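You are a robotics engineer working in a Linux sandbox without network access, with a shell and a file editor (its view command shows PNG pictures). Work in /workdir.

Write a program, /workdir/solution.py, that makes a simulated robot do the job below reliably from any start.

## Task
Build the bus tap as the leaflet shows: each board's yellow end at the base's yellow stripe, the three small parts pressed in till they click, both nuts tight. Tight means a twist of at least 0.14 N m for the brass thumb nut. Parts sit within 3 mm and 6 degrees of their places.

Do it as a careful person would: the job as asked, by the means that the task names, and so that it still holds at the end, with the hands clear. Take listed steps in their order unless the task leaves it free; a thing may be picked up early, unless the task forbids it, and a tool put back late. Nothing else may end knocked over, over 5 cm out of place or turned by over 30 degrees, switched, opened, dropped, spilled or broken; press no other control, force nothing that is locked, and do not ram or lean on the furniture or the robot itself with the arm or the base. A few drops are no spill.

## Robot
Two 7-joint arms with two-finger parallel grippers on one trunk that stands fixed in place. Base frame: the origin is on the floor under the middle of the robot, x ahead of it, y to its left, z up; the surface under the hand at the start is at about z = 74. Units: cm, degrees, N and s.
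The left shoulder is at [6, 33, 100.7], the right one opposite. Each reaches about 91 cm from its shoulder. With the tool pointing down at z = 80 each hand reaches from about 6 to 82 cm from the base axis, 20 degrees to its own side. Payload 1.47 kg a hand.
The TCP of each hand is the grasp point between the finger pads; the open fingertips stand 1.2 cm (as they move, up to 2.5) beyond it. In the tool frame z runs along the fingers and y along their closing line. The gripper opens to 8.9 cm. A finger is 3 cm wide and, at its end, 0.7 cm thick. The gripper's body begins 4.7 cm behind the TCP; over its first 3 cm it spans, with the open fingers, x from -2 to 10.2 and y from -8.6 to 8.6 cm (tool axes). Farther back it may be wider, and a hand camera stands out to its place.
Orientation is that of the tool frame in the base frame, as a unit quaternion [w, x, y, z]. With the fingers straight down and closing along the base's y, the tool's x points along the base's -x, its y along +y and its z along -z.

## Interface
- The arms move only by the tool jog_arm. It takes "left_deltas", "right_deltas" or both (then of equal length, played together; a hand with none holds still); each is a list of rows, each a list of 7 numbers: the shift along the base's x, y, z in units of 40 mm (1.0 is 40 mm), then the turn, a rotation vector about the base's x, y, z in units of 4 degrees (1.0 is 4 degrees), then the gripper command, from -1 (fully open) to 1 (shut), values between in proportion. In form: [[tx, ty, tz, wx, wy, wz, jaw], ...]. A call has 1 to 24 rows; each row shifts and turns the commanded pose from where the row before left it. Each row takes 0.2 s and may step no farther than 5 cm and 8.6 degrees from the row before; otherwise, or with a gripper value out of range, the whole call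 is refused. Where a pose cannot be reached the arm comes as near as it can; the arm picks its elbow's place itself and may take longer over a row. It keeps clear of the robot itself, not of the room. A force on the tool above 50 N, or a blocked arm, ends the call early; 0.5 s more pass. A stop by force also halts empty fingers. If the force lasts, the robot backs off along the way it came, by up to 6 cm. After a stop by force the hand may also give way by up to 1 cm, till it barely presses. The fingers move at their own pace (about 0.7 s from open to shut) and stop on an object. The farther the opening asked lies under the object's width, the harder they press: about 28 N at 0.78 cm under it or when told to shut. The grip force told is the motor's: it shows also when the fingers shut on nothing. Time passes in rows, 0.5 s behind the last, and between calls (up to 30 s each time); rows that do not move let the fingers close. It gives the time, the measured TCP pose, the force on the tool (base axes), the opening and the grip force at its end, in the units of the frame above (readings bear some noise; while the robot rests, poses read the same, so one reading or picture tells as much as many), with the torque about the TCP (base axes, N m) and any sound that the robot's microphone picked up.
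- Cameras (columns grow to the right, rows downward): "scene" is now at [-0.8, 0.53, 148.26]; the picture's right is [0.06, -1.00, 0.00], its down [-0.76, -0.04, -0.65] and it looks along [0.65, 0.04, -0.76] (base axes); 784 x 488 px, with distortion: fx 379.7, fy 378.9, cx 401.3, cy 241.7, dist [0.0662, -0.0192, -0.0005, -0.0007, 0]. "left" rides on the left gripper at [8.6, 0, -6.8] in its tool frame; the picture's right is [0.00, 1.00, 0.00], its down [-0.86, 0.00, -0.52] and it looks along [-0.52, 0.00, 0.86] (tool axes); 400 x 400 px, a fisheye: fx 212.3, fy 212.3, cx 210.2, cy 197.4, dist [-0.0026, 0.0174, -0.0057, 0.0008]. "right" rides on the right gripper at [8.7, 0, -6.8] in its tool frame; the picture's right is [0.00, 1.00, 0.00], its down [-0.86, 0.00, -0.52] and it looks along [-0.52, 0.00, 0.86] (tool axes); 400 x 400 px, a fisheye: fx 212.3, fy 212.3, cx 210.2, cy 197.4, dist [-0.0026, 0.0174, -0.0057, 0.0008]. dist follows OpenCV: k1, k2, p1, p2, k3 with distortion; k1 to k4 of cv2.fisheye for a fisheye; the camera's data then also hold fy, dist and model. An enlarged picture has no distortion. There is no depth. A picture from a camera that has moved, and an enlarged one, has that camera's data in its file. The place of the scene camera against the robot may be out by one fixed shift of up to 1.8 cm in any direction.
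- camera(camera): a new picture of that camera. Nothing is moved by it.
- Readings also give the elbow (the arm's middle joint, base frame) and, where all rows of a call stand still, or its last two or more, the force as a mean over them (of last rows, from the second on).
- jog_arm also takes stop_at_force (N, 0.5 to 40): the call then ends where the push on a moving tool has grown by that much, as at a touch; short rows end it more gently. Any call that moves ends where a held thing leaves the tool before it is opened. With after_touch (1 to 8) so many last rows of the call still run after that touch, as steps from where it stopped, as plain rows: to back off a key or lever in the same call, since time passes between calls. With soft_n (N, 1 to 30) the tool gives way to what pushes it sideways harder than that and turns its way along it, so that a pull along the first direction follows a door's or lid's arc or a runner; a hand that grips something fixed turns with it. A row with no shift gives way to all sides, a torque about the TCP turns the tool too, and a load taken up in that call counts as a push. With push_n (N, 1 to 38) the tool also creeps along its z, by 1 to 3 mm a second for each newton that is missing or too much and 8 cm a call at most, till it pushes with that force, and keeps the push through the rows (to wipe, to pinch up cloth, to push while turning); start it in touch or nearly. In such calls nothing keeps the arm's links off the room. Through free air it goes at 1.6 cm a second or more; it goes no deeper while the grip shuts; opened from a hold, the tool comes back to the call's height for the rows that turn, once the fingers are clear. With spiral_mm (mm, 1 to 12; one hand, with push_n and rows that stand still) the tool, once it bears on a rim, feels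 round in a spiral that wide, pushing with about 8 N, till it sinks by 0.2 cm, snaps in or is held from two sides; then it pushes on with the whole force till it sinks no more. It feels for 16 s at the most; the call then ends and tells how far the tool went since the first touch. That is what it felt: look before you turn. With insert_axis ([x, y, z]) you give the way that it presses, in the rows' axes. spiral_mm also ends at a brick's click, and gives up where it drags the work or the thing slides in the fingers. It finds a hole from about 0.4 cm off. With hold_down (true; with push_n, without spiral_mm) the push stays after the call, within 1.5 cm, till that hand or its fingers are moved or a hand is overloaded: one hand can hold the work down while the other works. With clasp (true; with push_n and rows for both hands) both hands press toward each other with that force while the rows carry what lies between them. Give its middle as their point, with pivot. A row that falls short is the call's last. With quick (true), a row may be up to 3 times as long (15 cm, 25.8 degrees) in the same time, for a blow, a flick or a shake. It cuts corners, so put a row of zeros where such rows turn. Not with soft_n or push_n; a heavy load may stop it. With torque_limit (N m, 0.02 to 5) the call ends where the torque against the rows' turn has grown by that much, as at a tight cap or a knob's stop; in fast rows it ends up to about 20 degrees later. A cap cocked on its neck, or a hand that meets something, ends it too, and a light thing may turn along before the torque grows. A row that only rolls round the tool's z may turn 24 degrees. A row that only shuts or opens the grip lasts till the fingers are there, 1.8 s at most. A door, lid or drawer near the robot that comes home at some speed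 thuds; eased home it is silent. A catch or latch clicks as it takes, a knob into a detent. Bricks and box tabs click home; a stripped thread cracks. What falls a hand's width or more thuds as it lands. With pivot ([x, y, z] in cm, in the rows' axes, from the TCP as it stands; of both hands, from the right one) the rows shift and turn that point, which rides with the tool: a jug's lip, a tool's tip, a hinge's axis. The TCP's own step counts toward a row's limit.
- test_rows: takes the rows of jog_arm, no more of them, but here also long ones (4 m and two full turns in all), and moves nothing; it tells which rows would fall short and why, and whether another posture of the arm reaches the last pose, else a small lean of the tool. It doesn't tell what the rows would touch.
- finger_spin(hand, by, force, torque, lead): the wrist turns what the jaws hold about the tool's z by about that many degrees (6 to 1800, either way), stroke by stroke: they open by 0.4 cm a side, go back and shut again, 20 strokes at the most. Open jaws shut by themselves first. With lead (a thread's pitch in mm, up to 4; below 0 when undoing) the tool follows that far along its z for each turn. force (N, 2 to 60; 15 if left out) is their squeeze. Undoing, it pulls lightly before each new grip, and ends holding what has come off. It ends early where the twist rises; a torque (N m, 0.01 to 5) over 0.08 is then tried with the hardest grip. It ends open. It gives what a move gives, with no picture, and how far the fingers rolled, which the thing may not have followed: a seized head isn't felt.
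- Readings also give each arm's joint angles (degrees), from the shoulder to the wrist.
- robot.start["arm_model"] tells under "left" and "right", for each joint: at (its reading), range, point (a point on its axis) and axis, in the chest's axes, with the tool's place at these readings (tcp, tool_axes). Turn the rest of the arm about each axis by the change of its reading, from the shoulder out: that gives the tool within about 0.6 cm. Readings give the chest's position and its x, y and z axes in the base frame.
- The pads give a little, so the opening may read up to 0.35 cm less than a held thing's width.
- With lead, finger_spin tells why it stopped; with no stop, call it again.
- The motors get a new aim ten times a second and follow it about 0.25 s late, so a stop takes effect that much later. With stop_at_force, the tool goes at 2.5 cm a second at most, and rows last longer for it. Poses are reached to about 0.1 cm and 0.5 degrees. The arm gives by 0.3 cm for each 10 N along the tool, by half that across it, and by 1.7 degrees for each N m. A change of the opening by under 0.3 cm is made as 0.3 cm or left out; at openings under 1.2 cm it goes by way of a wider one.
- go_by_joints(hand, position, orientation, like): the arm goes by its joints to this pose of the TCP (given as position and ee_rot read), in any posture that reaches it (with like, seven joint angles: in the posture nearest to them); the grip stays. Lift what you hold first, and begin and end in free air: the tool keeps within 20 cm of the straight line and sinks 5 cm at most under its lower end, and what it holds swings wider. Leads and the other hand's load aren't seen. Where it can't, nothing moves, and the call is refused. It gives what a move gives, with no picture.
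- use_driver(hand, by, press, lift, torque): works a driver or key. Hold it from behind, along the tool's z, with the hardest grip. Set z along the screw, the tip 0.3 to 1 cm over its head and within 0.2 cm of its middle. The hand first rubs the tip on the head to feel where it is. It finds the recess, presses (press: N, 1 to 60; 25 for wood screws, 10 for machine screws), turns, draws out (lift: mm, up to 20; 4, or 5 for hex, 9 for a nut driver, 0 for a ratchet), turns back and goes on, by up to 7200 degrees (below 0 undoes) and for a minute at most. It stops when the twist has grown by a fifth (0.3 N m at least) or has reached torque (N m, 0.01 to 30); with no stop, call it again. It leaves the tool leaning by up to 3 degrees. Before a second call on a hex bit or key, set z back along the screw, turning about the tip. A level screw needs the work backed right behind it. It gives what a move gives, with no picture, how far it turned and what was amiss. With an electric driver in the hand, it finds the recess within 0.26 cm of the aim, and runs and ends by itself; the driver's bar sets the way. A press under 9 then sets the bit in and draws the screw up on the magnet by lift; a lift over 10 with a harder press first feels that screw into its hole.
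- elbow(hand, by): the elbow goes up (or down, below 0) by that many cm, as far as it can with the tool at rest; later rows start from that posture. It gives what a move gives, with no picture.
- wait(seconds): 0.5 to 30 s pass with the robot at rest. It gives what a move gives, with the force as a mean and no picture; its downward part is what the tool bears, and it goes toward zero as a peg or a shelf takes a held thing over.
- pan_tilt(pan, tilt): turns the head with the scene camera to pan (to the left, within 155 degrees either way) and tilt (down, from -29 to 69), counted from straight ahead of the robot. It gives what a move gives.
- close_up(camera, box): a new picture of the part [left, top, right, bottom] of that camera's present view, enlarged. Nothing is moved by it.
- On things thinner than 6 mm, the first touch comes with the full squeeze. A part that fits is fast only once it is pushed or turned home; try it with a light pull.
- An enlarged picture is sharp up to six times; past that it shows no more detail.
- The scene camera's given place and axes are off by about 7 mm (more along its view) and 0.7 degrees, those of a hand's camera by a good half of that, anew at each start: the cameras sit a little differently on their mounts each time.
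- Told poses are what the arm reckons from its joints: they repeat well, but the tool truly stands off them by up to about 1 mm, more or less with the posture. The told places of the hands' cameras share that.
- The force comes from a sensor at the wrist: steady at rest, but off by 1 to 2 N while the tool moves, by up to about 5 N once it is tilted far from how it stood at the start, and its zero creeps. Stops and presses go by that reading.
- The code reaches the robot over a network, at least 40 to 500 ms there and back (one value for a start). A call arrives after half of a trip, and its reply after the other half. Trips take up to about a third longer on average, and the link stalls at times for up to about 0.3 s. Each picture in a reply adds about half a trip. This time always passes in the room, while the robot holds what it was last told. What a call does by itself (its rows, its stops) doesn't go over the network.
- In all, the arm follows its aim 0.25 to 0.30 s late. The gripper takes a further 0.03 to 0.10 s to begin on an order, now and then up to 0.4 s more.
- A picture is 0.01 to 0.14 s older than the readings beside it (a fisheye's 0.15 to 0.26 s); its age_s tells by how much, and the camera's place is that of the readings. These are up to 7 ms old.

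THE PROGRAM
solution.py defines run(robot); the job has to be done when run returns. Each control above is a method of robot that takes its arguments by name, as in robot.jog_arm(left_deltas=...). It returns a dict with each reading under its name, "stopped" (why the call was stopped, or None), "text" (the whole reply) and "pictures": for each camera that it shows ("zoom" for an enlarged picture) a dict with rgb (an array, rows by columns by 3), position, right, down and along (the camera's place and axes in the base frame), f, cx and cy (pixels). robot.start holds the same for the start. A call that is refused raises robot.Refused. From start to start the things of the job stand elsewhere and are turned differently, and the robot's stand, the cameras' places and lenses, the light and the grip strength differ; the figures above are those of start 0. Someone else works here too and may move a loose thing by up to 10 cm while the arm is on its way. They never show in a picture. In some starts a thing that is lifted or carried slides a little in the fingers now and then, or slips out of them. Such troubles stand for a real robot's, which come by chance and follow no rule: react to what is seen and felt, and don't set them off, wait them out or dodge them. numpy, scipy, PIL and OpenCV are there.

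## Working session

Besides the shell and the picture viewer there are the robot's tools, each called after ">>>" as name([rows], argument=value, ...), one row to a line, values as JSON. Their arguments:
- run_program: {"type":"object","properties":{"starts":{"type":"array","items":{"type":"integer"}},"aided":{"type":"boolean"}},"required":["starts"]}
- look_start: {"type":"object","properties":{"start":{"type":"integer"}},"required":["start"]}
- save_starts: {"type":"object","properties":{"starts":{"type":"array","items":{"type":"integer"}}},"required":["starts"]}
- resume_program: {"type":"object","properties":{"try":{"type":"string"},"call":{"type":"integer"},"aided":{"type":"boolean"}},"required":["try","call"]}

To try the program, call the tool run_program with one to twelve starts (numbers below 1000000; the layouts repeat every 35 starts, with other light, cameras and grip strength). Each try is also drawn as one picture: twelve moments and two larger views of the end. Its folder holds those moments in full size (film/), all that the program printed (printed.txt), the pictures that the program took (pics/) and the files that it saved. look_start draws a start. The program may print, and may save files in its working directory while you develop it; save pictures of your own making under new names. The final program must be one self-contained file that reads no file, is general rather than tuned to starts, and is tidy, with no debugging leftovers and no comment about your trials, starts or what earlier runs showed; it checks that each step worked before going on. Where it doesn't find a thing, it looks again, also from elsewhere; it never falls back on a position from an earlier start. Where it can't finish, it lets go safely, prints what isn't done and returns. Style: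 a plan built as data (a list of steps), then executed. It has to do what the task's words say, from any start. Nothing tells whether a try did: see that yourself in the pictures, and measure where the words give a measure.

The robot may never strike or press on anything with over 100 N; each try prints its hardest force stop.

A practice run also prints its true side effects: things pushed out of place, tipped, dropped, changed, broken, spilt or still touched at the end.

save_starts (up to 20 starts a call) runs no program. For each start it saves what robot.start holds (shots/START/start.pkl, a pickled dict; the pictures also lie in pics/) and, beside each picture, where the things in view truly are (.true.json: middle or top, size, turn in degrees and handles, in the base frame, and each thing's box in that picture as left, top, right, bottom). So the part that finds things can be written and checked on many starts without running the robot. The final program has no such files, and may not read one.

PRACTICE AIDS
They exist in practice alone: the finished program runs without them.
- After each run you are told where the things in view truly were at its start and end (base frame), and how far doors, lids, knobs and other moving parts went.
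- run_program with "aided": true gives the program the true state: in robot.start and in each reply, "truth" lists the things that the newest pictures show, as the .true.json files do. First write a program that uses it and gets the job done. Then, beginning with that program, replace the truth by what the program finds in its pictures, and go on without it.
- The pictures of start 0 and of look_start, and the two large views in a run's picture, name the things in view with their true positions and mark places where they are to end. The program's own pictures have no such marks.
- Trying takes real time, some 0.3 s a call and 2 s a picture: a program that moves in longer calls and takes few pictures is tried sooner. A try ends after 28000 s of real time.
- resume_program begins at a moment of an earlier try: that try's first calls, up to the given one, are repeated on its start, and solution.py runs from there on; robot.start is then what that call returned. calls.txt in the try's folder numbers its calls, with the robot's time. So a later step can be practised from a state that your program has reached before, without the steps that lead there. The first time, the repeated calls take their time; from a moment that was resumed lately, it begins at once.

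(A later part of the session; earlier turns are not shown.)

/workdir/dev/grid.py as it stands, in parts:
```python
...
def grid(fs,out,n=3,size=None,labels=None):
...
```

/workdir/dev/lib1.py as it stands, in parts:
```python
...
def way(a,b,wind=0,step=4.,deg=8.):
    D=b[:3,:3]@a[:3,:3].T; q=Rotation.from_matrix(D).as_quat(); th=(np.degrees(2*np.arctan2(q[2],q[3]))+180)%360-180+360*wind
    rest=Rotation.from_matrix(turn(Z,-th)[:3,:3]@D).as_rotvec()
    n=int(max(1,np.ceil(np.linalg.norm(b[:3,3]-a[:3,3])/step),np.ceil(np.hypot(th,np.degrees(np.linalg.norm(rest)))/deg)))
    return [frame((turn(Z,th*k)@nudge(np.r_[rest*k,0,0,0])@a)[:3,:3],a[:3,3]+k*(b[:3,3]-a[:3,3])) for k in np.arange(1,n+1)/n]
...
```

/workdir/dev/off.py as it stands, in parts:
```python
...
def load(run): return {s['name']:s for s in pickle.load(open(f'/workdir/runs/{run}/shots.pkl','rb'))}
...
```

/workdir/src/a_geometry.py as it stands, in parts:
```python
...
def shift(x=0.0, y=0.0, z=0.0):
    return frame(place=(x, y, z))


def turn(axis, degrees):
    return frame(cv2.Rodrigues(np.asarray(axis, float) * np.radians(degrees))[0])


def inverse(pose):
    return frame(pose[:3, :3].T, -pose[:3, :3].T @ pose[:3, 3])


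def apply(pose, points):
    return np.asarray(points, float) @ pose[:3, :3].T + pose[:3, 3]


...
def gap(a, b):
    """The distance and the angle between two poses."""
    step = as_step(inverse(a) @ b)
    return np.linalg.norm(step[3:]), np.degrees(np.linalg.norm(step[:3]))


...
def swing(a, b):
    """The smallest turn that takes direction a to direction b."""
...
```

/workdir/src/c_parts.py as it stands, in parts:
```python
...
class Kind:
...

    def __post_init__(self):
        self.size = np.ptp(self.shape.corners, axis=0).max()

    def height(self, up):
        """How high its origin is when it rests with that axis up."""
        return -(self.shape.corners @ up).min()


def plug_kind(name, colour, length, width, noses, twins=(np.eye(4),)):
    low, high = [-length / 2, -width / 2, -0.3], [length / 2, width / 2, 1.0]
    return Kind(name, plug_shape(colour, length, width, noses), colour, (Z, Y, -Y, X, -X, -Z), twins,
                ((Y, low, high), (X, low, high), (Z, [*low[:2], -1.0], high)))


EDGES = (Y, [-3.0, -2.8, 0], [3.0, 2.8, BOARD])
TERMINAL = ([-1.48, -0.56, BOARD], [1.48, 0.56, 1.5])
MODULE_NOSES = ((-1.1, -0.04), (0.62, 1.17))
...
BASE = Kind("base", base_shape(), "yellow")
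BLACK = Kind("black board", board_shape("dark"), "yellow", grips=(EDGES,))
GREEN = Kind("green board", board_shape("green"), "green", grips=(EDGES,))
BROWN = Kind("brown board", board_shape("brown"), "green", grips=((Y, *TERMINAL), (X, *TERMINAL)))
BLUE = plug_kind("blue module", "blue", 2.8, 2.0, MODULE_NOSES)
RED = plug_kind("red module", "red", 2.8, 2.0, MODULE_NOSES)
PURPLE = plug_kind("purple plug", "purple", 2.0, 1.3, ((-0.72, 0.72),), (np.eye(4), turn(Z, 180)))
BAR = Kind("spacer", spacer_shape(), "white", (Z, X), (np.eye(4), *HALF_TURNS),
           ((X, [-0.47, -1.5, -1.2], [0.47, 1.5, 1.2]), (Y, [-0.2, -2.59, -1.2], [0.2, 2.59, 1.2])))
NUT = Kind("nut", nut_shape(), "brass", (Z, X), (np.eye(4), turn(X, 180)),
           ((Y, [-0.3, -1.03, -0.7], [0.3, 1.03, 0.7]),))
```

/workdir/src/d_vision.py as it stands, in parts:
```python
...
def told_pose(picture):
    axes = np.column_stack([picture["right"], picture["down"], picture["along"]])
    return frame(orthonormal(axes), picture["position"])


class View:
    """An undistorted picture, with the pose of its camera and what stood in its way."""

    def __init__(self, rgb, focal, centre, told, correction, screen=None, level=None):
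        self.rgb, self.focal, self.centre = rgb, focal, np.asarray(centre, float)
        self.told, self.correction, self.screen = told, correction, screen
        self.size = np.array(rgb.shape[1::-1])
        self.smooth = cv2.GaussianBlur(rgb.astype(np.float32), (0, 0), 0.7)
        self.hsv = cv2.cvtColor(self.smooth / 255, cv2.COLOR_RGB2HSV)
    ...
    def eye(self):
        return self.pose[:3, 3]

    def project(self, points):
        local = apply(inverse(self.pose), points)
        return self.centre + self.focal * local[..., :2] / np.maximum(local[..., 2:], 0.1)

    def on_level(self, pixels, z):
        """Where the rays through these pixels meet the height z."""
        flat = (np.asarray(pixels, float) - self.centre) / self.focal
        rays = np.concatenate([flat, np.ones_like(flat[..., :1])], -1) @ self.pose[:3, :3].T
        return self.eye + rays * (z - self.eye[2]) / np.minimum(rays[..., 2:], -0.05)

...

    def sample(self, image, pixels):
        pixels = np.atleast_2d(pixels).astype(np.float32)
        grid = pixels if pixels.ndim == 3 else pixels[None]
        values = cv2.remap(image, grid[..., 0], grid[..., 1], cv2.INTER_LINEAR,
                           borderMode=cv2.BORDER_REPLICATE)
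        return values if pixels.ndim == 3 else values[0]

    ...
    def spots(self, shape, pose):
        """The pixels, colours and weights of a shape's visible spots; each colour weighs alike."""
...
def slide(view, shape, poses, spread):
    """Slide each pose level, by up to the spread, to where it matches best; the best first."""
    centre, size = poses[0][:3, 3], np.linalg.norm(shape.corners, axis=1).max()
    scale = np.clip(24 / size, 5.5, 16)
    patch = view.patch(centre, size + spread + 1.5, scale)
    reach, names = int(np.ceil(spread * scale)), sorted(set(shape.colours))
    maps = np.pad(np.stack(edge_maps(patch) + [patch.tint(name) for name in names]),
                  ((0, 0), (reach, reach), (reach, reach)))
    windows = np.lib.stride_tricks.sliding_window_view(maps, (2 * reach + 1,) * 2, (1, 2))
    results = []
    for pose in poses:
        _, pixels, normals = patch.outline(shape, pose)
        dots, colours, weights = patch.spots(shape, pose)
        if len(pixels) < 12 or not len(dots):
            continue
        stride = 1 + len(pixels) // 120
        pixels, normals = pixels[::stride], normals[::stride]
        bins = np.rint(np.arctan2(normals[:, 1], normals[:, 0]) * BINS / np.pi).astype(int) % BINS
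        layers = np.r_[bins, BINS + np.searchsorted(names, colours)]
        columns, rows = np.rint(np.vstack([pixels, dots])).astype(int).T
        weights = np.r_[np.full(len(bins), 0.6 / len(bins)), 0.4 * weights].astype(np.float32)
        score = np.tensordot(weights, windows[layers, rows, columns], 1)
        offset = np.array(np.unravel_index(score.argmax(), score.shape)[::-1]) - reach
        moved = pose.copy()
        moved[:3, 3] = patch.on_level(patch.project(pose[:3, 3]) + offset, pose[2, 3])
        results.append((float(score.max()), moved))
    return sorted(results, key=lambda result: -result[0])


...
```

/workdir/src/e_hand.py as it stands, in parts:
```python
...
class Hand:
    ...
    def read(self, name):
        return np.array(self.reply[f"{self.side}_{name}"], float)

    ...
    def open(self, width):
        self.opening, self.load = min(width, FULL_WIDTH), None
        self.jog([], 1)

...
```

View /tmp/g.png

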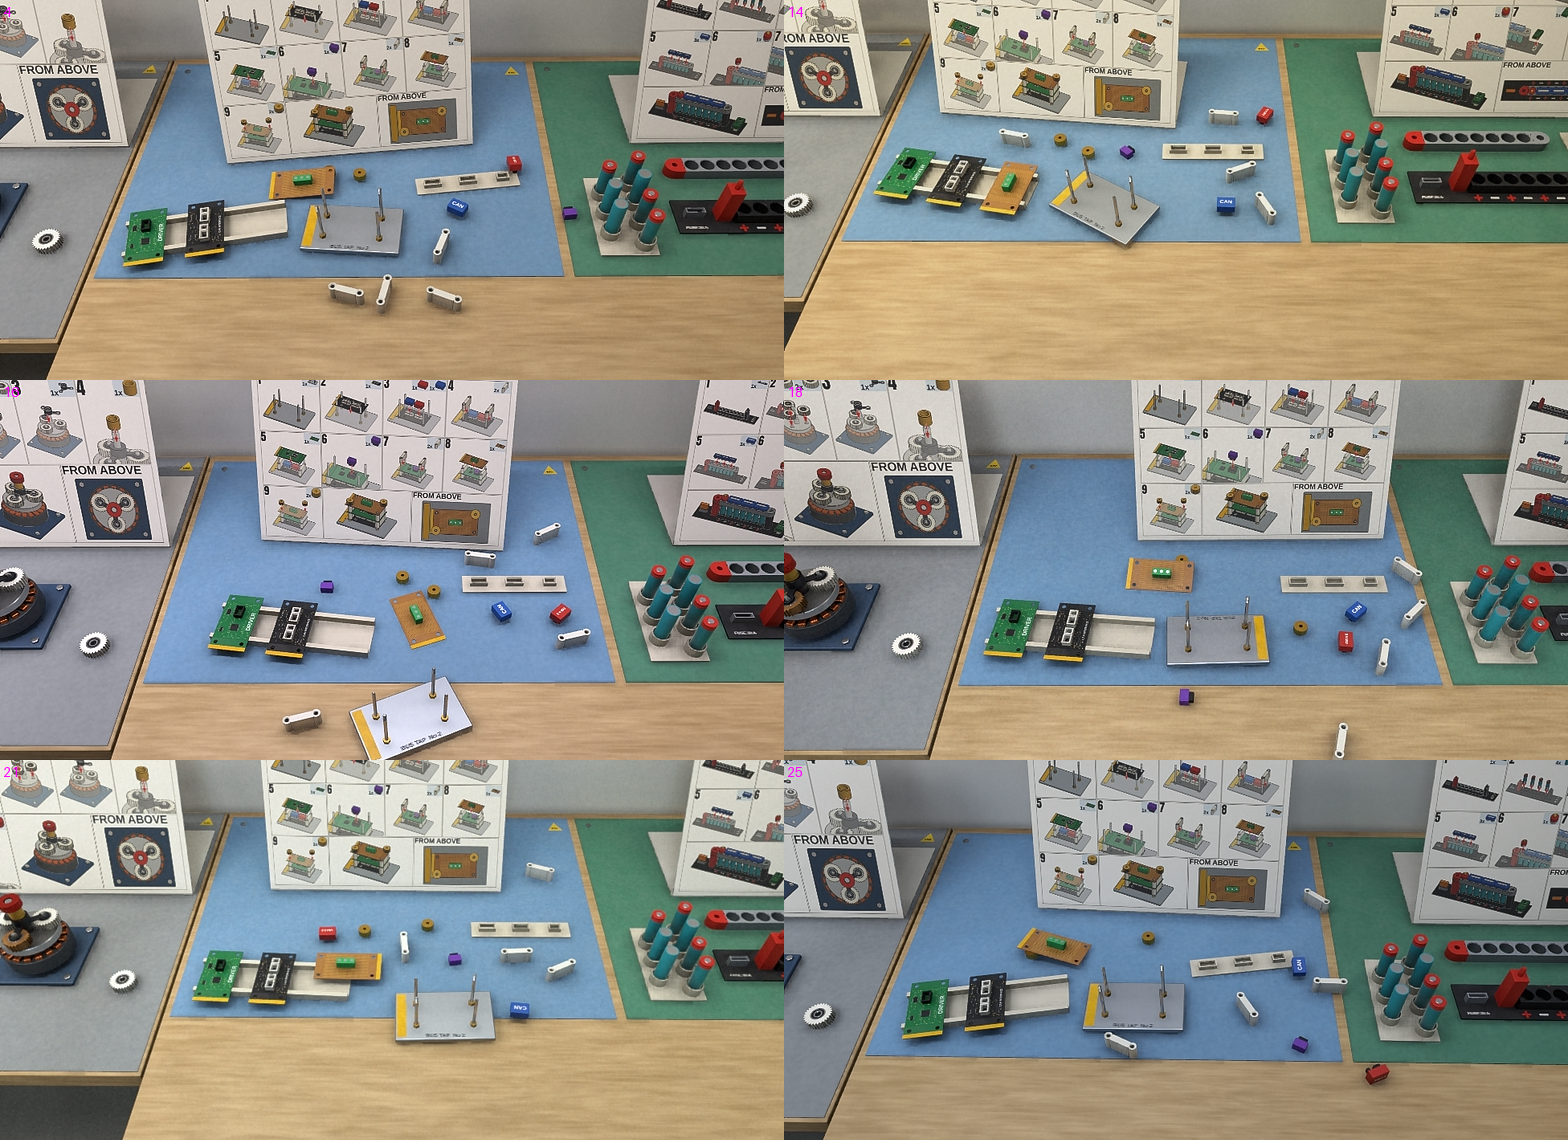

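```bash
cd /workdir; python3 - <<'E'
import re
s=open('src/d_vision.py').read()
s=s.replace('''    centre, size = poses[0][:3, 3], np.linalg.norm(shape.corners, axis=1).max()
    scale = np.clip(24 / size, 5.5, 16)
    patch = view.patch(centre, size + spread + 1.5, scale)
''','''    places, size = np.array(poses)[:, :3, 3], np.linalg.norm(shape.corners, axis=1).max()
    scale, centre = np.clip(24 / size, 5.5, 16), places.mean(0)
    patch = view.patch(centre, 1.25 * (size + np.linalg.norm(places - centre, axis=1).max()) + spread + 1, scale)
''')
s=s.replace('''        columns, rows = np.rint(np.vstack([pixels, dots])).astype(int).T
''','''        columns, rows = np.rint(np.clip(np.vstack([pixels, dots]), 0, patch.size - 1)).astype(int).T
''')
s=s.replace('''    def sample(self, image, pixels):''','''    def clutter(self):
        """Which pixels show something else than the plain colours of the table and its mats."""
        light = np.log(self.smooth + 8)
        cells = np.clip(np.rint((light[..., ::2] - light[..., 1:2]) / 0.05).astype(int) + 30, 0, 60)
        cells = cells[..., 0] * 61 + cells[..., 1]
        shares = np.bincount(cells.ravel(), minlength=61 * 61).reshape(61, 61) / cells.size
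        common = ndimage.maximum_filter(ndimage.gaussian_filter(shares, 0.8), 3) > 0.004
        plain = common.ravel()[cells] & (self.hsv[..., 1] > 0.2) & (self.hsv[..., 2] > 0.3 * self.level)
        return ndimage.binary_opening(~plain, np.ones((3, 3)))

    def silhouette(self, shape, pose, margin):
        """Which pixels a shape covers, grown by the margin (cm)."""
        mask = np.zeros(self.rgb.shape[:2], np.uint8)
        outline = cv2.convexHull(np.rint(self.project(apply(pose, shape.corners))).astype(np.int32))
        cv2.fillConvexPoly(mask, outline, 1)
        cv2.polylines(mask, [outline], True, 1, max(1, int(2 * margin * self.scale(pose[:3, 3]))))
        return mask > 0

    def sample(self, image, pixels):''')
s=s.replace('''class View:''','''def whitened(rgb, white):
    """The picture without the colour cast that this white shows."""
    return np.clip(rgb * (np.mean(white) / np.asarray(white)), 0, 255).astype(np.uint8)


class View:''')
open('src/d_vision.py','w').write(s)
E
cat > src/f_table.py <<'E'
# ---------------------------------------------------------------- what stands on the table

CELL, CORNER, CELLS = 0.25, np.array([15.0, -70.0]), (380, 580)
GRID = CORNER + CELL * np.moveaxis(np.indices(CELLS), 0, -1)
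CLUTTER_HEIGHT, TALLEST = 2.6, 27.0


def disc(radius):
    return cv2.getStructuringElement(cv2.MORPH_ELLIPSE, (2 * int(radius) + 1,) * 2)


def from_above(view, mask, z, outside=0):
    """A picture's mask as it falls on the grid at the height z."""
    corners = GRID[[0, 0, -1, -1], [0, -1, -1, 0]]
    axes = inverse(view.pose)[:3] @ [[0, CELL, corners[0, 0]], [CELL, 0, corners[0, 1]], [0, 0, z], [0, 0, 1]]
    lens = np.array([[view.focal, 0, view.centre[0]], [0, view.focal, view.centre[1]], [0, 0, 1]])
    flat = cv2.warpPerspective(mask.astype(np.uint8), lens @ axes, CELLS[::-1], borderValue=outside,
                               flags=cv2.INTER_NEAREST | cv2.WARP_INVERSE_MAP)
    return flat > 0


def hull(view, mask, table, most):
    """For each cell, how high a thing could stand there that stays within the mask."""
    standing, heights = from_above(view, mask, table + 0.3), np.zeros(CELLS, np.float32)
    for level in np.arange(0.3, most, 0.4):
        standing &= from_above(view, mask, table + level, outside=1)
        heights[standing] = level + 0.3
    return heights


class Overview:
    """What one picture of the whole work place tells: where parts may be, and what is in the way."""

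    def __init__(self, view, table):
        self.view, self.table = view, table
        self.scale = view.scale([65, 0, table])
        self.clutter = view.clutter()
        self.leaflets = self.find_leaflets()
        inside = from_above(view, self.leaflets, table)
        behind = np.cumsum(np.cumsum(inside, 0) > 0, 0) * CELL
        leaning = np.minimum(2.0 * behind + (behind > 0), TALLEST).astype(np.float32)
        leaning = np.maximum(leaning, cv2.dilate(leaning * (leaning > 6), np.ones((1, 13), np.uint8)))
        cells = cv2.morphologyEx((view.tint("teal") > 0.5).astype(np.uint8), cv2.MORPH_OPEN, disc(0.4 * self.scale))
        self.batteries = cv2.dilate(cells, disc(2.2 * self.scale)) > 0
        batteries = hull(view, self.clutter & self.batteries, table, 8)
        self.solid = table + np.maximum(leaning, np.where(batteries > 2.5, 8.0, 0).astype(np.float32))
        self.loose = hull(view, self.clutter & ~self.leaflets, table, 9)

    def find_leaflets(self):
        """The big white sheets that stand at the back."""
        saturation, value = self.view.hsv[..., 1], self.view.hsv[..., 2]
        pale = saturation < 0.2
        white = pale & (value > 0.78 * np.percentile(value[pale], 90))
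        white[0] = True
        white = ndimage.binary_fill_holes(cv2.morphologyEx(white.astype(np.uint8), cv2.MORPH_CLOSE, disc(1)))
        wide = np.ones((int(4 * self.scale), int(7 * self.scale)), np.uint8)
        sheets, _ = ndimage.label(cv2.morphologyEx(white.astype(np.uint8), cv2.MORPH_OPEN, wide))
        return np.isin(sheets, sheets[0][sheets[0] > 0])

    def candidates(self, kind, taken=None):
        """Poses at which the kind may lie, with their scores, the likeliest first."""
        view, tint = self.view, self.view.tint(kind.colour).copy()
        if kind.colour == "white":
            tint -= cv2.morphologyEx(tint, cv2.MORPH_OPEN, disc(1.6 * self.scale))
        tint[self.leaflets if taken is None else self.leaflets | taken] = 0
        tint = cv2.GaussianBlur(tint, (0, 0), 0.5 * self.scale)
        peaks = np.argwhere((tint == cv2.dilate(tint, disc(1.5 * self.scale))) & (tint > 0.08))
        peaks = peaks[np.argsort(-tint[tuple(peaks.T)])]
        anchor = kind.shape.spots[kind.shape.colours == kind.colour, :3].mean(0)
        found = []
        for place in view.on_level(peaks[:, ::-1], self.table + 1.2):
            if 26 < place[0] < 97 and -50 < place[1] < 60 and len(found) < 45:
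                poses = kind.resting(self.table + 0.2, 15 if kind.size > 4 else 30)
                poses = [shift(*(place - apply(pose, anchor))[:2]) @ pose for pose in poses]
                found += slide(view, kind.shape, poses, 1.0 + 0.15 * kind.size)[:1]
        return distinct(sorted(found, key=lambda item: -item[0]), 0.4 * kind.size)


def distinct(found, apart):
    """The scored poses without those that lie near a better one."""
    kept = []
    for score, pose in found:
        if all(gap(pose, other)[0] > apart for _, other in kept):
            kept.append((score, pose))
    return kept


E
python3 - <<'E'
s=open('/workdir/src/c_parts.py').read()
s=s.replace('''        return -(self.shape.corners @ up).min()
''','''        return -(self.shape.corners @ up).min()

    def resting(self, level, step):
        """Its poses when it rests at that level, turned in steps of so many degrees."""
        poses = []
        for up in self.rests:
            symmetric = any(np.allclose(apply(twin, up), up) for twin in self.twins[1:])
            yaws = [0] if self.round and up[2] else np.arange(0, 180 if symmetric else 360, step)
            poses += [shift(z=level + self.height(up)) @ turn(Z, yaw) @ swing(up, Z) for yaw in yaws]
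        return poses
''')
s=s.replace('''
    def __post_init__(self):''','''    round: bool = False              # whether its turn about its own z is of no account

    def __post_init__(self):''')
s=s.replace('''((Y, [-0.3, -1.03, -0.7], [0.3, 1.03, 0.7]),))''','''((Y, [-0.3, -1.03, -0.7], [0.3, 1.03, 0.7]),), round=True)''')
open('/workdir/src/c_parts.py','w').write(s)
E
sed -i 's#\[a-d\]_#[a-z]_#' dev/off.py
cat > dev/t2.py <<'E'
exec(open('/workdir/dev/off.py').read())
NAMES={BASE:'base',BLACK:'black',GREEN:'green d',BROWN:'brown',BLUE:'blue',RED:'red',PURPLE:'purple',BAR:'spacer',NUT:'nut'}
ims=[]
for s in [int(a) for a in sys.argv[1:]] or (0,4,5,7,14,16,17,18,21,22,25,30):
    d=pickle.load(open(f'/workdir/runs/022_start{s}/survey.pkl','rb')); p=d['all']; t0=time.time()
    v=View(p['rgb'],p['f'],(p['cx'],p['cy']),told_pose(p),np.eye(4)); o=Overview(v,74.)
    white=np.percentile(p['rgb'][o.leaflets],75,axis=0)
    v=View(whitened(p['rgb'],white),p['f'],(p['cx'],p['cy']),told_pose(p),np.eye(4)); o=Overview(v,74.)
    print('start',s,white,round(time.time()-t0,2))
    for k,n in NAMES.items():
        t0=time.time(); c=o.candidates(k); T=[t['centre'] for t in d['truth'] if n in t['name']]
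        print('  ',n,len(T),' '.join(f"{sc:.2f}{'*' if any(np.hypot(*(q[:2,3]-t[:2]))<3.5 for t in T) else ''}" for sc,q in c[:len(T)+3]),f'({len(c)},{time.time()-t0:.1f}s)',end=' |')
    print()
    im=v.rgb.copy(); im[o.clutter]=im[o.clutter]*.5+[120,0,120]; im[o.leaflets]=im[o.leaflets]*.5+[0,120,0]
    m=np.dstack([np.clip((o.solid-74)*25,0,255),o.loose*28,o.loose*0]).astype(np.uint8)[::-1,::-1]
    ims+=[im[:400],m.copy()]
grid(ims[:6],'/tmp/g.png',2)
E
python3 dev/t2.py
```

```text
start 0 [239. 234. 219.] 0.22
   base 1 0.89* 0.49 0.45 0.43 (9,1.5s) |   black 1 0.63* 0.46 0.46 0.45 (10,0.9s) |   green d 1 0.67* 0.44 0.42 0.42 (16,0.9s) |   brown 1 0.62* 0.52 0.34 0.33 (16,1.0s) |   blue 1 0.75* (1,0.1s) |   red 1 0.74* 0.71 0.64 0.64 (8,0.6s) |   purple 1 0.59* (1,0.1s) |   spacer 4 0.73 0.73* 0.72 0.69* 0.68* 0.68 0.67 (39,1.4s) |   nut 2 0.73* 0.69* 0.60 0.58 0.56 (19,0.3s) |
start 4 [209. 200. 189.] 0.2
   base 1 0.81* 0.47 0.45 0.44 (11,1.6s) |   black 1 0.72* 0.52 0.50 0.47 (13,0.9s) |   green d 1 0.78* 0.57 (2,0.1s) |   brown 1 0.80* 0.62 (2,0.1s) |   blue 1 0.85* 0.44 (2,0.2s) |   red 1 0.67* 0.66 0.60 0.58 (8,0.5s) |   purple 1 0.72* (1,0.1s) |   spacer 4 0.78* 0.77* 0.76* 0.70 0.68 0.68 0.67 (43,1.5s) |   nut 2 0.76* 0.74 0.53* 0.52* 0.49 (18,0.3s) |
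start 5 [192. 193. 186.] 0.18
   base 2 0.86* 0.48 0.44 0.43 0.43 (9,1.4s) |   black 1 0.77* 0.55 0.53 0.49 (10,0.8s) |   green d 1 0.87* 0.56 (2,0.2s) |   brown 1 0.81* 0.69 (2,0.2s) |   blue 1 0.76* 0.44 0.42 (3,0.3s) |   red 1 0.67 0.62* 0.58 0.58 (10,0.7s) |   purple 1 0.68* (1,0.1s) |   spacer 4 0.66 0.65 0.64 0.64 0.63 0.63 0.63 (43,1.4s) |   nut 2 0.68 0.65* 0.64* 0.52 0.52 (18,0.3s) |
start 7 [225. 215. 188.] 0.22
   base 1 0.90* 0.48 0.45 0.44 (9,2.0s) |   black 1 0.68* 0.50 0.50 0.47 (13,1.2s) |   green d 1 0.75* 0.54 0.34 0.31 (9,0.5s) |   brown 1 0.66* 0.60 0.28 0.21 (9,0.5s) |   blue 1 0.64* 0.43 0.36 0.34 (4,0.3s) |   red 2 0.76* 0.55 0.51 0.49 0.47 (6,0.4s) |   purple 1 0.69* (1,0.1s) |   spacer 4 0.73 0.73* 0.70* 0.68* 0.67 0.63 0.62 (39,1.4s) |   nut 3 0.84 0.76* 0.66* 0.52 0.52 0.47 (22,0.4s) |
start 14 [222. 215. 193.] 0.21
   base 2 0.86* 0.48 0.43 0.43 0.43 (9,1.9s) |   black 1 0.68 0.48 0.48 0.47 (11,0.9s) |   green d 1 0.73 0.53 0.52 0.44 (20,0.8s) |   brown 1 0.78 0.55 0.37 0.36 (23,0.8s) |   blue 1 0.85* (1,0.1s) |   red 1 0.79* 0.66 0.60 0.60 (8,0.4s) |   purple 1 0.61* (1,0.1s) |   spacer 4 0.76 0.69 0.67 0.67 0.66* 0.62* 0.61 (39,1.0s) |   nut 2 0.71* 0.68* 0.58 0.55 0.49 (21,0.2s) |
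start 16 [218. 209. 208.] 0.12
   base 1 0.73* 0.45 0.41 0.40 (10,0.8s) |   black 1 0.64* 0.52 0.49 0.47 (9,0.5s) |   green d 1 0.76* 0.53 (2,0.1s) |   brown 1 0.75* 0.60 (2,0.1s) |   blue 1 0.80* 0.40 0.38 0.36 (6,0.3s) |   red 2 0.71 0.61 0.60 0.60 0.59* (6,0.3s) |   purple 1 0.65* (1,0.1s) |   spacer 4 0.76 0.74* 0.74* 0.67 0.67 0.66 0.65 (37,0.9s) |   nut 3 0.85* 0.85* 0.81 0.55 0.54 0.51 (25,0.3s) |
start 17 [236. 236. 228.] 0.11
   base 1 0.73* 0.50 0.47 0.46 (11,1.4s) |   black 1 0.77* 0.56 0.53 0.46 (10,0.8s) |   green d 1 0.87* 0.62 (2,0.1s) |   brown 1 0.85* 0.69 (2,0.1s) |   blue 1 0.77* 0.41 0.36 (3,0.1s) |   red 2 0.71 0.65* 0.61 0.58 0.54 (6,0.3s) |   purple 1 0.70* (1,0.1s) |   spacer 4 0.84* 0.72* 0.70 0.68 0.68 0.67* 0.66 (39,1.0s) |   nut 3 0.93* 0.84* 0.66 0.63 0.62 0.60 (23,0.3s) |
start 18 [209. 205. 199.] 0.13
   base 1 0.89* 0.45 0.45 0.44 (11,1.3s) |   black 1 0.72* 0.50 0.49 0.43 (14,0.9s) |   green d 1 0.80* 0.51 (2,0.2s) |   brown 1 0.71* 0.64 (2,0.2s) |   blue 1 0.58* 0.46 0.37 0.35 (5,0.4s) |   red 2 0.76* 0.51 0.48* 0.44 (4,0.3s) |   purple 1 0.91* (1,0.1s) |   spacer 4 0.82* 0.81* 0.78* 0.70 0.66 0.64 0.64 (35,1.4s) |   nut 3 0.90* 0.78 0.60* 0.55 0.49 0.48 (21,0.5s) |
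start 21 [230. 230. 220.] 0.23
   base 1 0.90* 0.50 0.46 0.45 (11,1.8s) |   black 1 0.74* 0.52 0.51 0.48 (14,1.2s) |   green d 1 0.82* 0.57 0.40 0.39 (15,1.0s) |   brown 1 0.81* 0.68 0.33 0.31 (16,1.0s) |   blue 1 0.80* 0.53 (2,0.2s) |   red 1 0.76* 0.54 0.53 0.52 (6,0.4s) |   purple 1 0.60* (1,0.1s) |   spacer 4 0.72 0.71* 0.70 0.69 0.68 0.67 0.65 (40,1.5s) |   nut 2 0.83 0.72 0.70* 0.67* 0.51 (19,0.4s) |
start 22 [211. 205. 197.] 0.21
   base 1 0.83* 0.48 0.44 0.44 (12,2.4s) |   black 1 0.83* 0.54 0.54 0.52 (14,1.4s) |   green d 1 0.87* 0.59 0.36 0.33 (5,0.4s) |   brown 1 0.83* 0.69 0.27 0.26 (5,0.3s) |   blue 1 0.76* 0.45 0.40 0.36 (6,0.4s) |   red 2 0.71* 0.53 0.51 0.48 0.47 (5,0.4s) |   purple 1 0.58* (1,0.1s) |   spacer 4 0.74 0.74* 0.71 0.68 0.67* 0.66* 0.66 (41,1.5s) |   nut 3 0.80* 0.74* 0.59 0.57 0.51 0.50 (30,0.7s) |
start 25 [186. 187. 187.] 0.22
   base 1 0.89* 0.46 0.44 0.43 (12,1.8s) |   black 1 0.70* 0.47 0.46 0.45 (13,1.1s) |   green d 1 0.75* 0.50 (2,0.2s) |   brown 1 0.69* 0.59 (2,0.2s) |   blue 1 0.67* 0.42 0.35 0.33 (4,0.3s) |   red 1 0.73* 0.67 0.59 0.55 (9,0.7s) |   purple 1 0.73* (1,0.1s) |   spacer 4 0.73* 0.72* 0.68 0.65 0.65 0.63 0.63 (43,1.4s) |   nut 2 0.81* 0.72 0.59 0.48 0.47 (21,0.4s) |
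start 30 [226. 224. 224.] 0.2
   base 2 0.76* 0.46 0.42 0.42 0.40 (11,2.0s) |   black 1 0.73* 0.53 0.46 0.45 (9,1.1s) |   green d 1 0.84* 0.50 (2,0.2s) |   brown 1 0.66 0.61* (2,0.2s) |   blue 1 0.80* (1,0.1s) |   red 1 0.77* 0.70 0.62 0.61 (9,0.6s) |   purple 1 0.73* (1,0.1s) |   spacer 4 0.76* 0.69* 0.66 0.65 0.65 0.64 0.64 (41,1.5s) |   nut 1 0.84* 0.54 0.52 0.48 (23,0.5s) |
```

View /tmp/g.png

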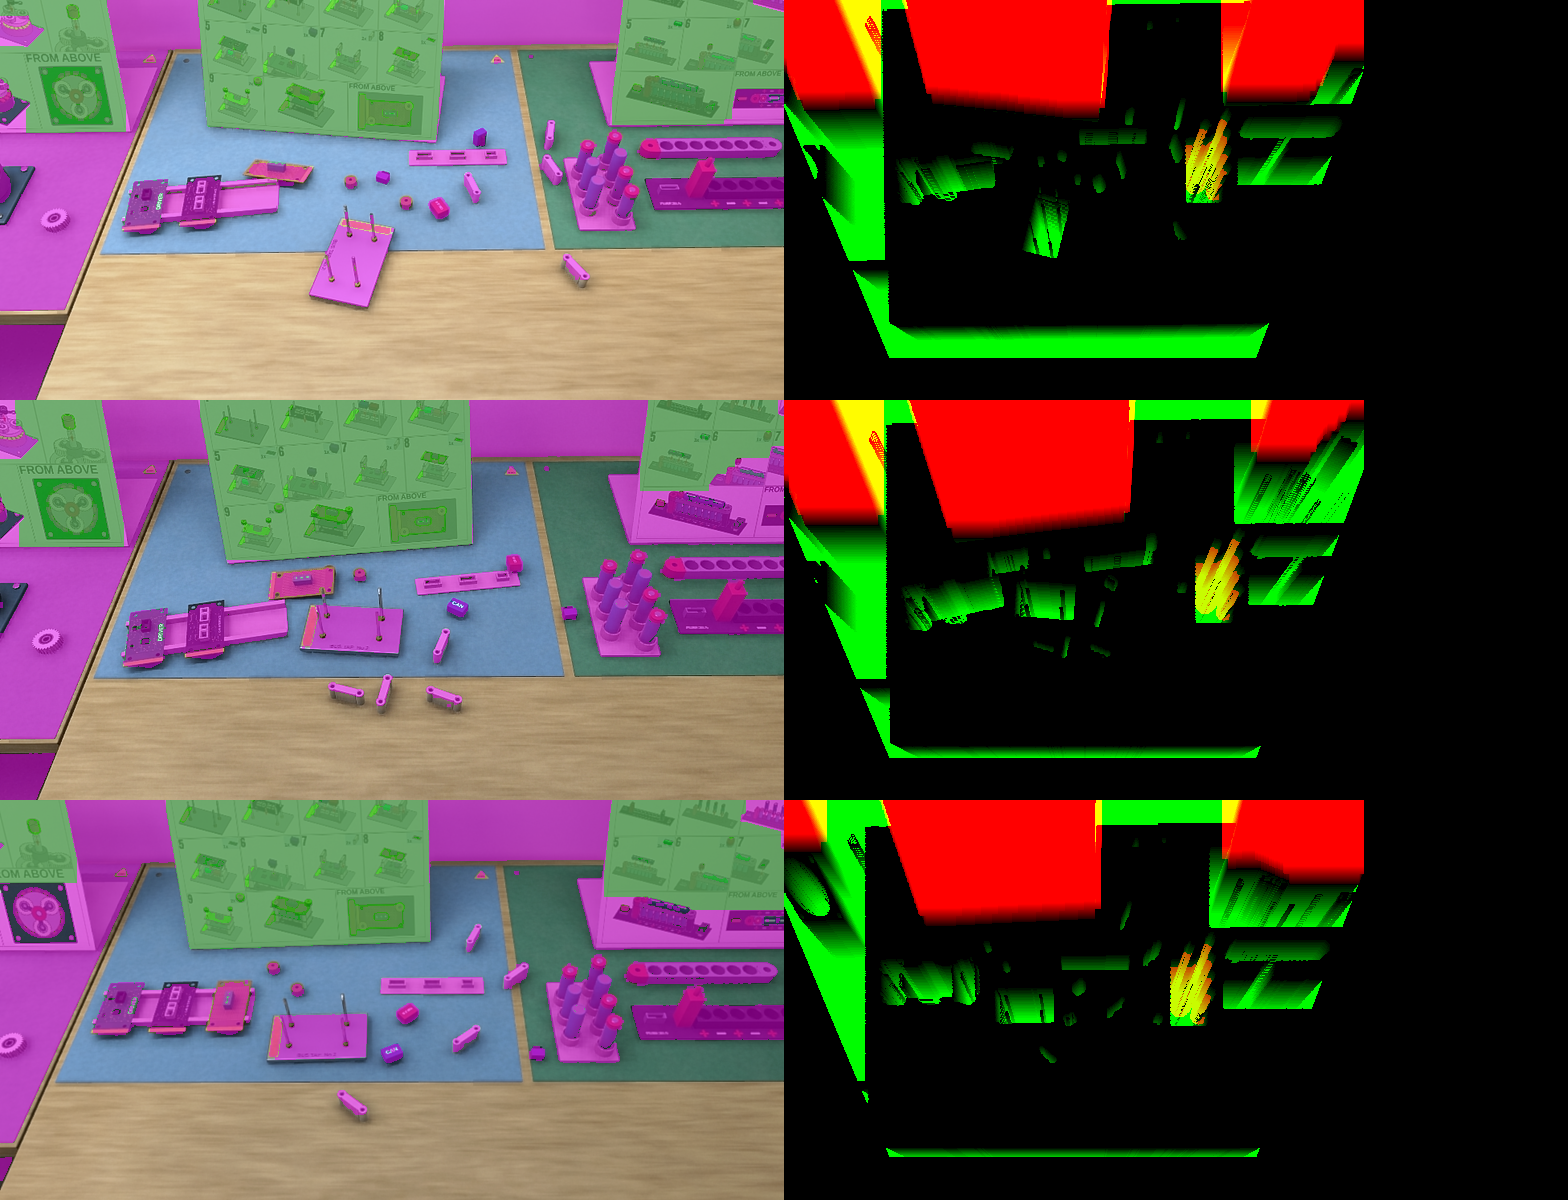

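```bash
cd /workdir; python3 - <<'E'
s=open('src/f_table.py').read()
s=s.replace('''        white[0] = True
        white = ndimage.binary_fill_holes(cv2.morphologyEx(white.astype(np.uint8), cv2.MORPH_CLOSE, disc(1)))
''','''        white = cv2.morphologyEx(white.astype(np.uint8), cv2.MORPH_CLOSE, disc(2))
        framed = np.pad(white, ((1, 0), (1, 1)), constant_values=1)
        white = ndimage.binary_fill_holes(framed)[1:, 1:-1]
''')
s=s.replace('''                found += slide(view, kind.shape, poses, 1.0 + 0.15 * kind.size)[:1]
''','''                for score, pose in slide(view, kind.shape, poses, 1.0 + 0.15 * kind.size)[:1]:
                    found.append((score + self.loneliness(kind, pose) / max(kind.size, 3), pose))
''')
s=s.replace('''    def candidates(self, kind''','''    def loneliness(self, kind, pose):
        """The share of bare table round a part, and of something else in its place."""
        own, near, far = (self.view.silhouette(kind.shape, pose, margin) for margin in (0, 0.5, 1.2))
        if not own.any() or not (far & ~near).any():
            return 0.0
        return self.clutter[own].mean() - self.clutter[far & ~near].mean()

    def candidates(self, kind''')
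open('src/f_table.py','w').write(s)
E
sed -i 's/<3.5 for/<4.5 for/; s/ims\[:6\]/ims[2:20:2]/; s/g.png.,2)/g.png'"'"',3,520)/' dev/t2.py; sed -i "s/BASE:'base',BLACK:'black',GREEN:'green d',//; s/'red'/'red iso'/; s/'nut'/'thumb nut'/" dev/t2.py; python3 dev/t2.py | grep -v ^start
```

```text
   brown 1 0.66* 0.58 0.42 0.32 (17,1.0s) |   blue 1 0.93* (1,0.1s) |   red iso 1 1.05* 0.92 0.75 0.73 (8,0.5s) |   purple 1 0.87* (1,0.1s) |   spacer 4 0.86* 0.83* 0.83* 0.83 0.81 0.75 0.73 (38,1.5s) |   thumb nut 2 0.95* 0.89* 0.69 0.63 0.62 (19,0.4s) |
   brown 1 0.86* 0.69 (2,0.2s) |   blue 1 1.10* 0.52 (2,0.1s) |   red iso 1 0.93* 0.87 0.71 0.68 (8,0.5s) |   purple 1 1.01* (1,0.1s) |   spacer 4 0.91* 0.90* 0.85* 0.77 0.73* 0.73 0.72 (44,1.5s) |   thumb nut 2 1.01* 0.88 0.64* 0.62* 0.58 (18,0.4s) |
   brown 1 0.86* 0.75 (2,0.2s) |   blue 1 1.06* 0.45 (2,0.1s) |   red iso 1 0.95* 0.86 0.69 0.67 (9,0.6s) |   purple 1 0.99* (1,0.1s) |   spacer 4 0.73 0.72 0.72 0.72* 0.70 0.70 0.69* (40,1.4s) |   thumb nut 2 0.87* 0.87* 0.81 0.61 0.59 (18,0.3s) |
   brown 1 0.67 0.66* 0.32 0.25 (12,0.7s) |   blue 1 0.89* 0.48 0.46 0.35 (4,0.3s) |   red iso 1 1.09* 0.69 0.64 0.60 (6,0.5s) |   purple 1 0.99* (1,0.1s) |   spacer 4 0.87* 0.87* 0.84* 0.76 0.75 0.74* 0.74 (38,1.4s) |   thumb nut 2 0.97* 0.96 0.88* 0.56 0.55 (24,0.5s) |
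   brown 1 0.83* 0.61 0.43 0.42 (24,1.4s) |   blue 1 1.14* (1,0.1s) |   red iso 1 1.12* 0.86 0.72 0.69 (8,0.6s) |   purple 1 0.90* (1,0.1s) |   spacer 4 0.85 0.81* 0.77* 0.76 0.74 0.72 0.71 (40,1.4s) |   thumb nut 2 0.96* 0.94* 0.64* 0.63 0.56 (23,0.5s) |
   brown 1 0.82* 0.66 (2,0.2s) |   blue 1 1.05* 0.54 0.49 0.45 (6,0.4s) |   red iso 1 0.94 0.90* 0.82 0.70 (6,0.5s) |   purple 1 0.92* (1,0.1s) |   spacer 4 0.86* 0.82* 0.79 0.76 0.74* 0.74 0.74 (36,1.5s) |   thumb nut 2 1.10* 1.04* 0.87 0.65 0.65 (26,0.6s) |
   brown 1 0.92* 0.75 (2,0.2s) |   blue 1 1.01* 0.43 0.19 (3,0.2s) |   red iso 1 0.98* 0.93 0.72 0.68 (6,0.5s) |   purple 1 0.97* (1,0.1s) |   spacer 4 1.02* 0.87* 0.78* 0.77 0.74 0.72 0.72 (39,1.4s) |   thumb nut 2 1.17* 1.08* 0.82 0.77 0.73 (23,0.5s) |
   brown 1 0.74* 0.71 (2,0.2s) |   blue 1 0.82* 0.57 0.49 0.43 (5,0.4s) |   red iso 1 1.08* 0.63 0.48 0.47 (4,0.3s) |   purple 1 1.21* (1,0.1s) |   spacer 4 0.97* 0.96* 0.93* 0.74 0.72 0.71* 0.70 (35,1.5s) |   thumb nut 2 1.14* 0.86 0.80* 0.65 0.57 (21,0.4s) |
   brown 1 0.86* 0.74 0.35 0.32 (15,1.0s) |   blue 1 1.07* 0.38 (2,0.1s) |   red iso 1 1.10* 0.70 0.59 0.58 (6,0.4s) |   purple 1 0.89* (1,0.1s) |   spacer 4 0.85* 0.82 0.74* 0.74 0.73 0.73 0.71 (40,1.5s) |   thumb nut 2 0.93 0.91* 0.90 0.88* 0.61 (19,0.4s) |
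   brown 1 0.88* 0.76 0.30 0.21 (5,0.4s) |   blue 1 1.07* 0.54 0.29 0.20 (6,0.4s) |   red iso 1 1.00* 0.68 0.63 0.60 (5,0.4s) |   purple 1 0.77* (1,0.1s) |   spacer 4 0.91* 0.84* 0.80* 0.76 0.76 0.76 0.75* (41,1.4s) |   thumb nut 2 1.02* 0.94* 0.67 0.66 0.63 (30,0.6s) |
   brown 1 0.76* 0.66 (2,0.2s) |   blue 1 0.86* 0.46 0.44 0.32 (4,0.2s) |   red iso 1 1.02* 0.89 0.69 0.68 (9,0.7s) |   purple 1 1.03* (1,0.1s) |   spacer 4 0.88* 0.87* 0.77* 0.74* 0.71 0.71 0.70 (43,1.4s) |   thumb nut 2 1.04* 0.84 0.61* 0.57 0.56 (21,0.4s) |
   brown 1 0.72 0.62* (2,0.1s) |   blue 1 0.89* (1,0.1s) |   red iso 1 1.09* 0.96 0.70 0.70 (9,0.7s) |   purple 1 1.00* (1,0.1s) |   spacer 4 0.93* 0.83* 0.76* 0.74 0.74* 0.72 0.72 (41,1.4s) |   thumb nut 1 1.08* 0.63 0.59 0.56 (23,0.4s) |
```

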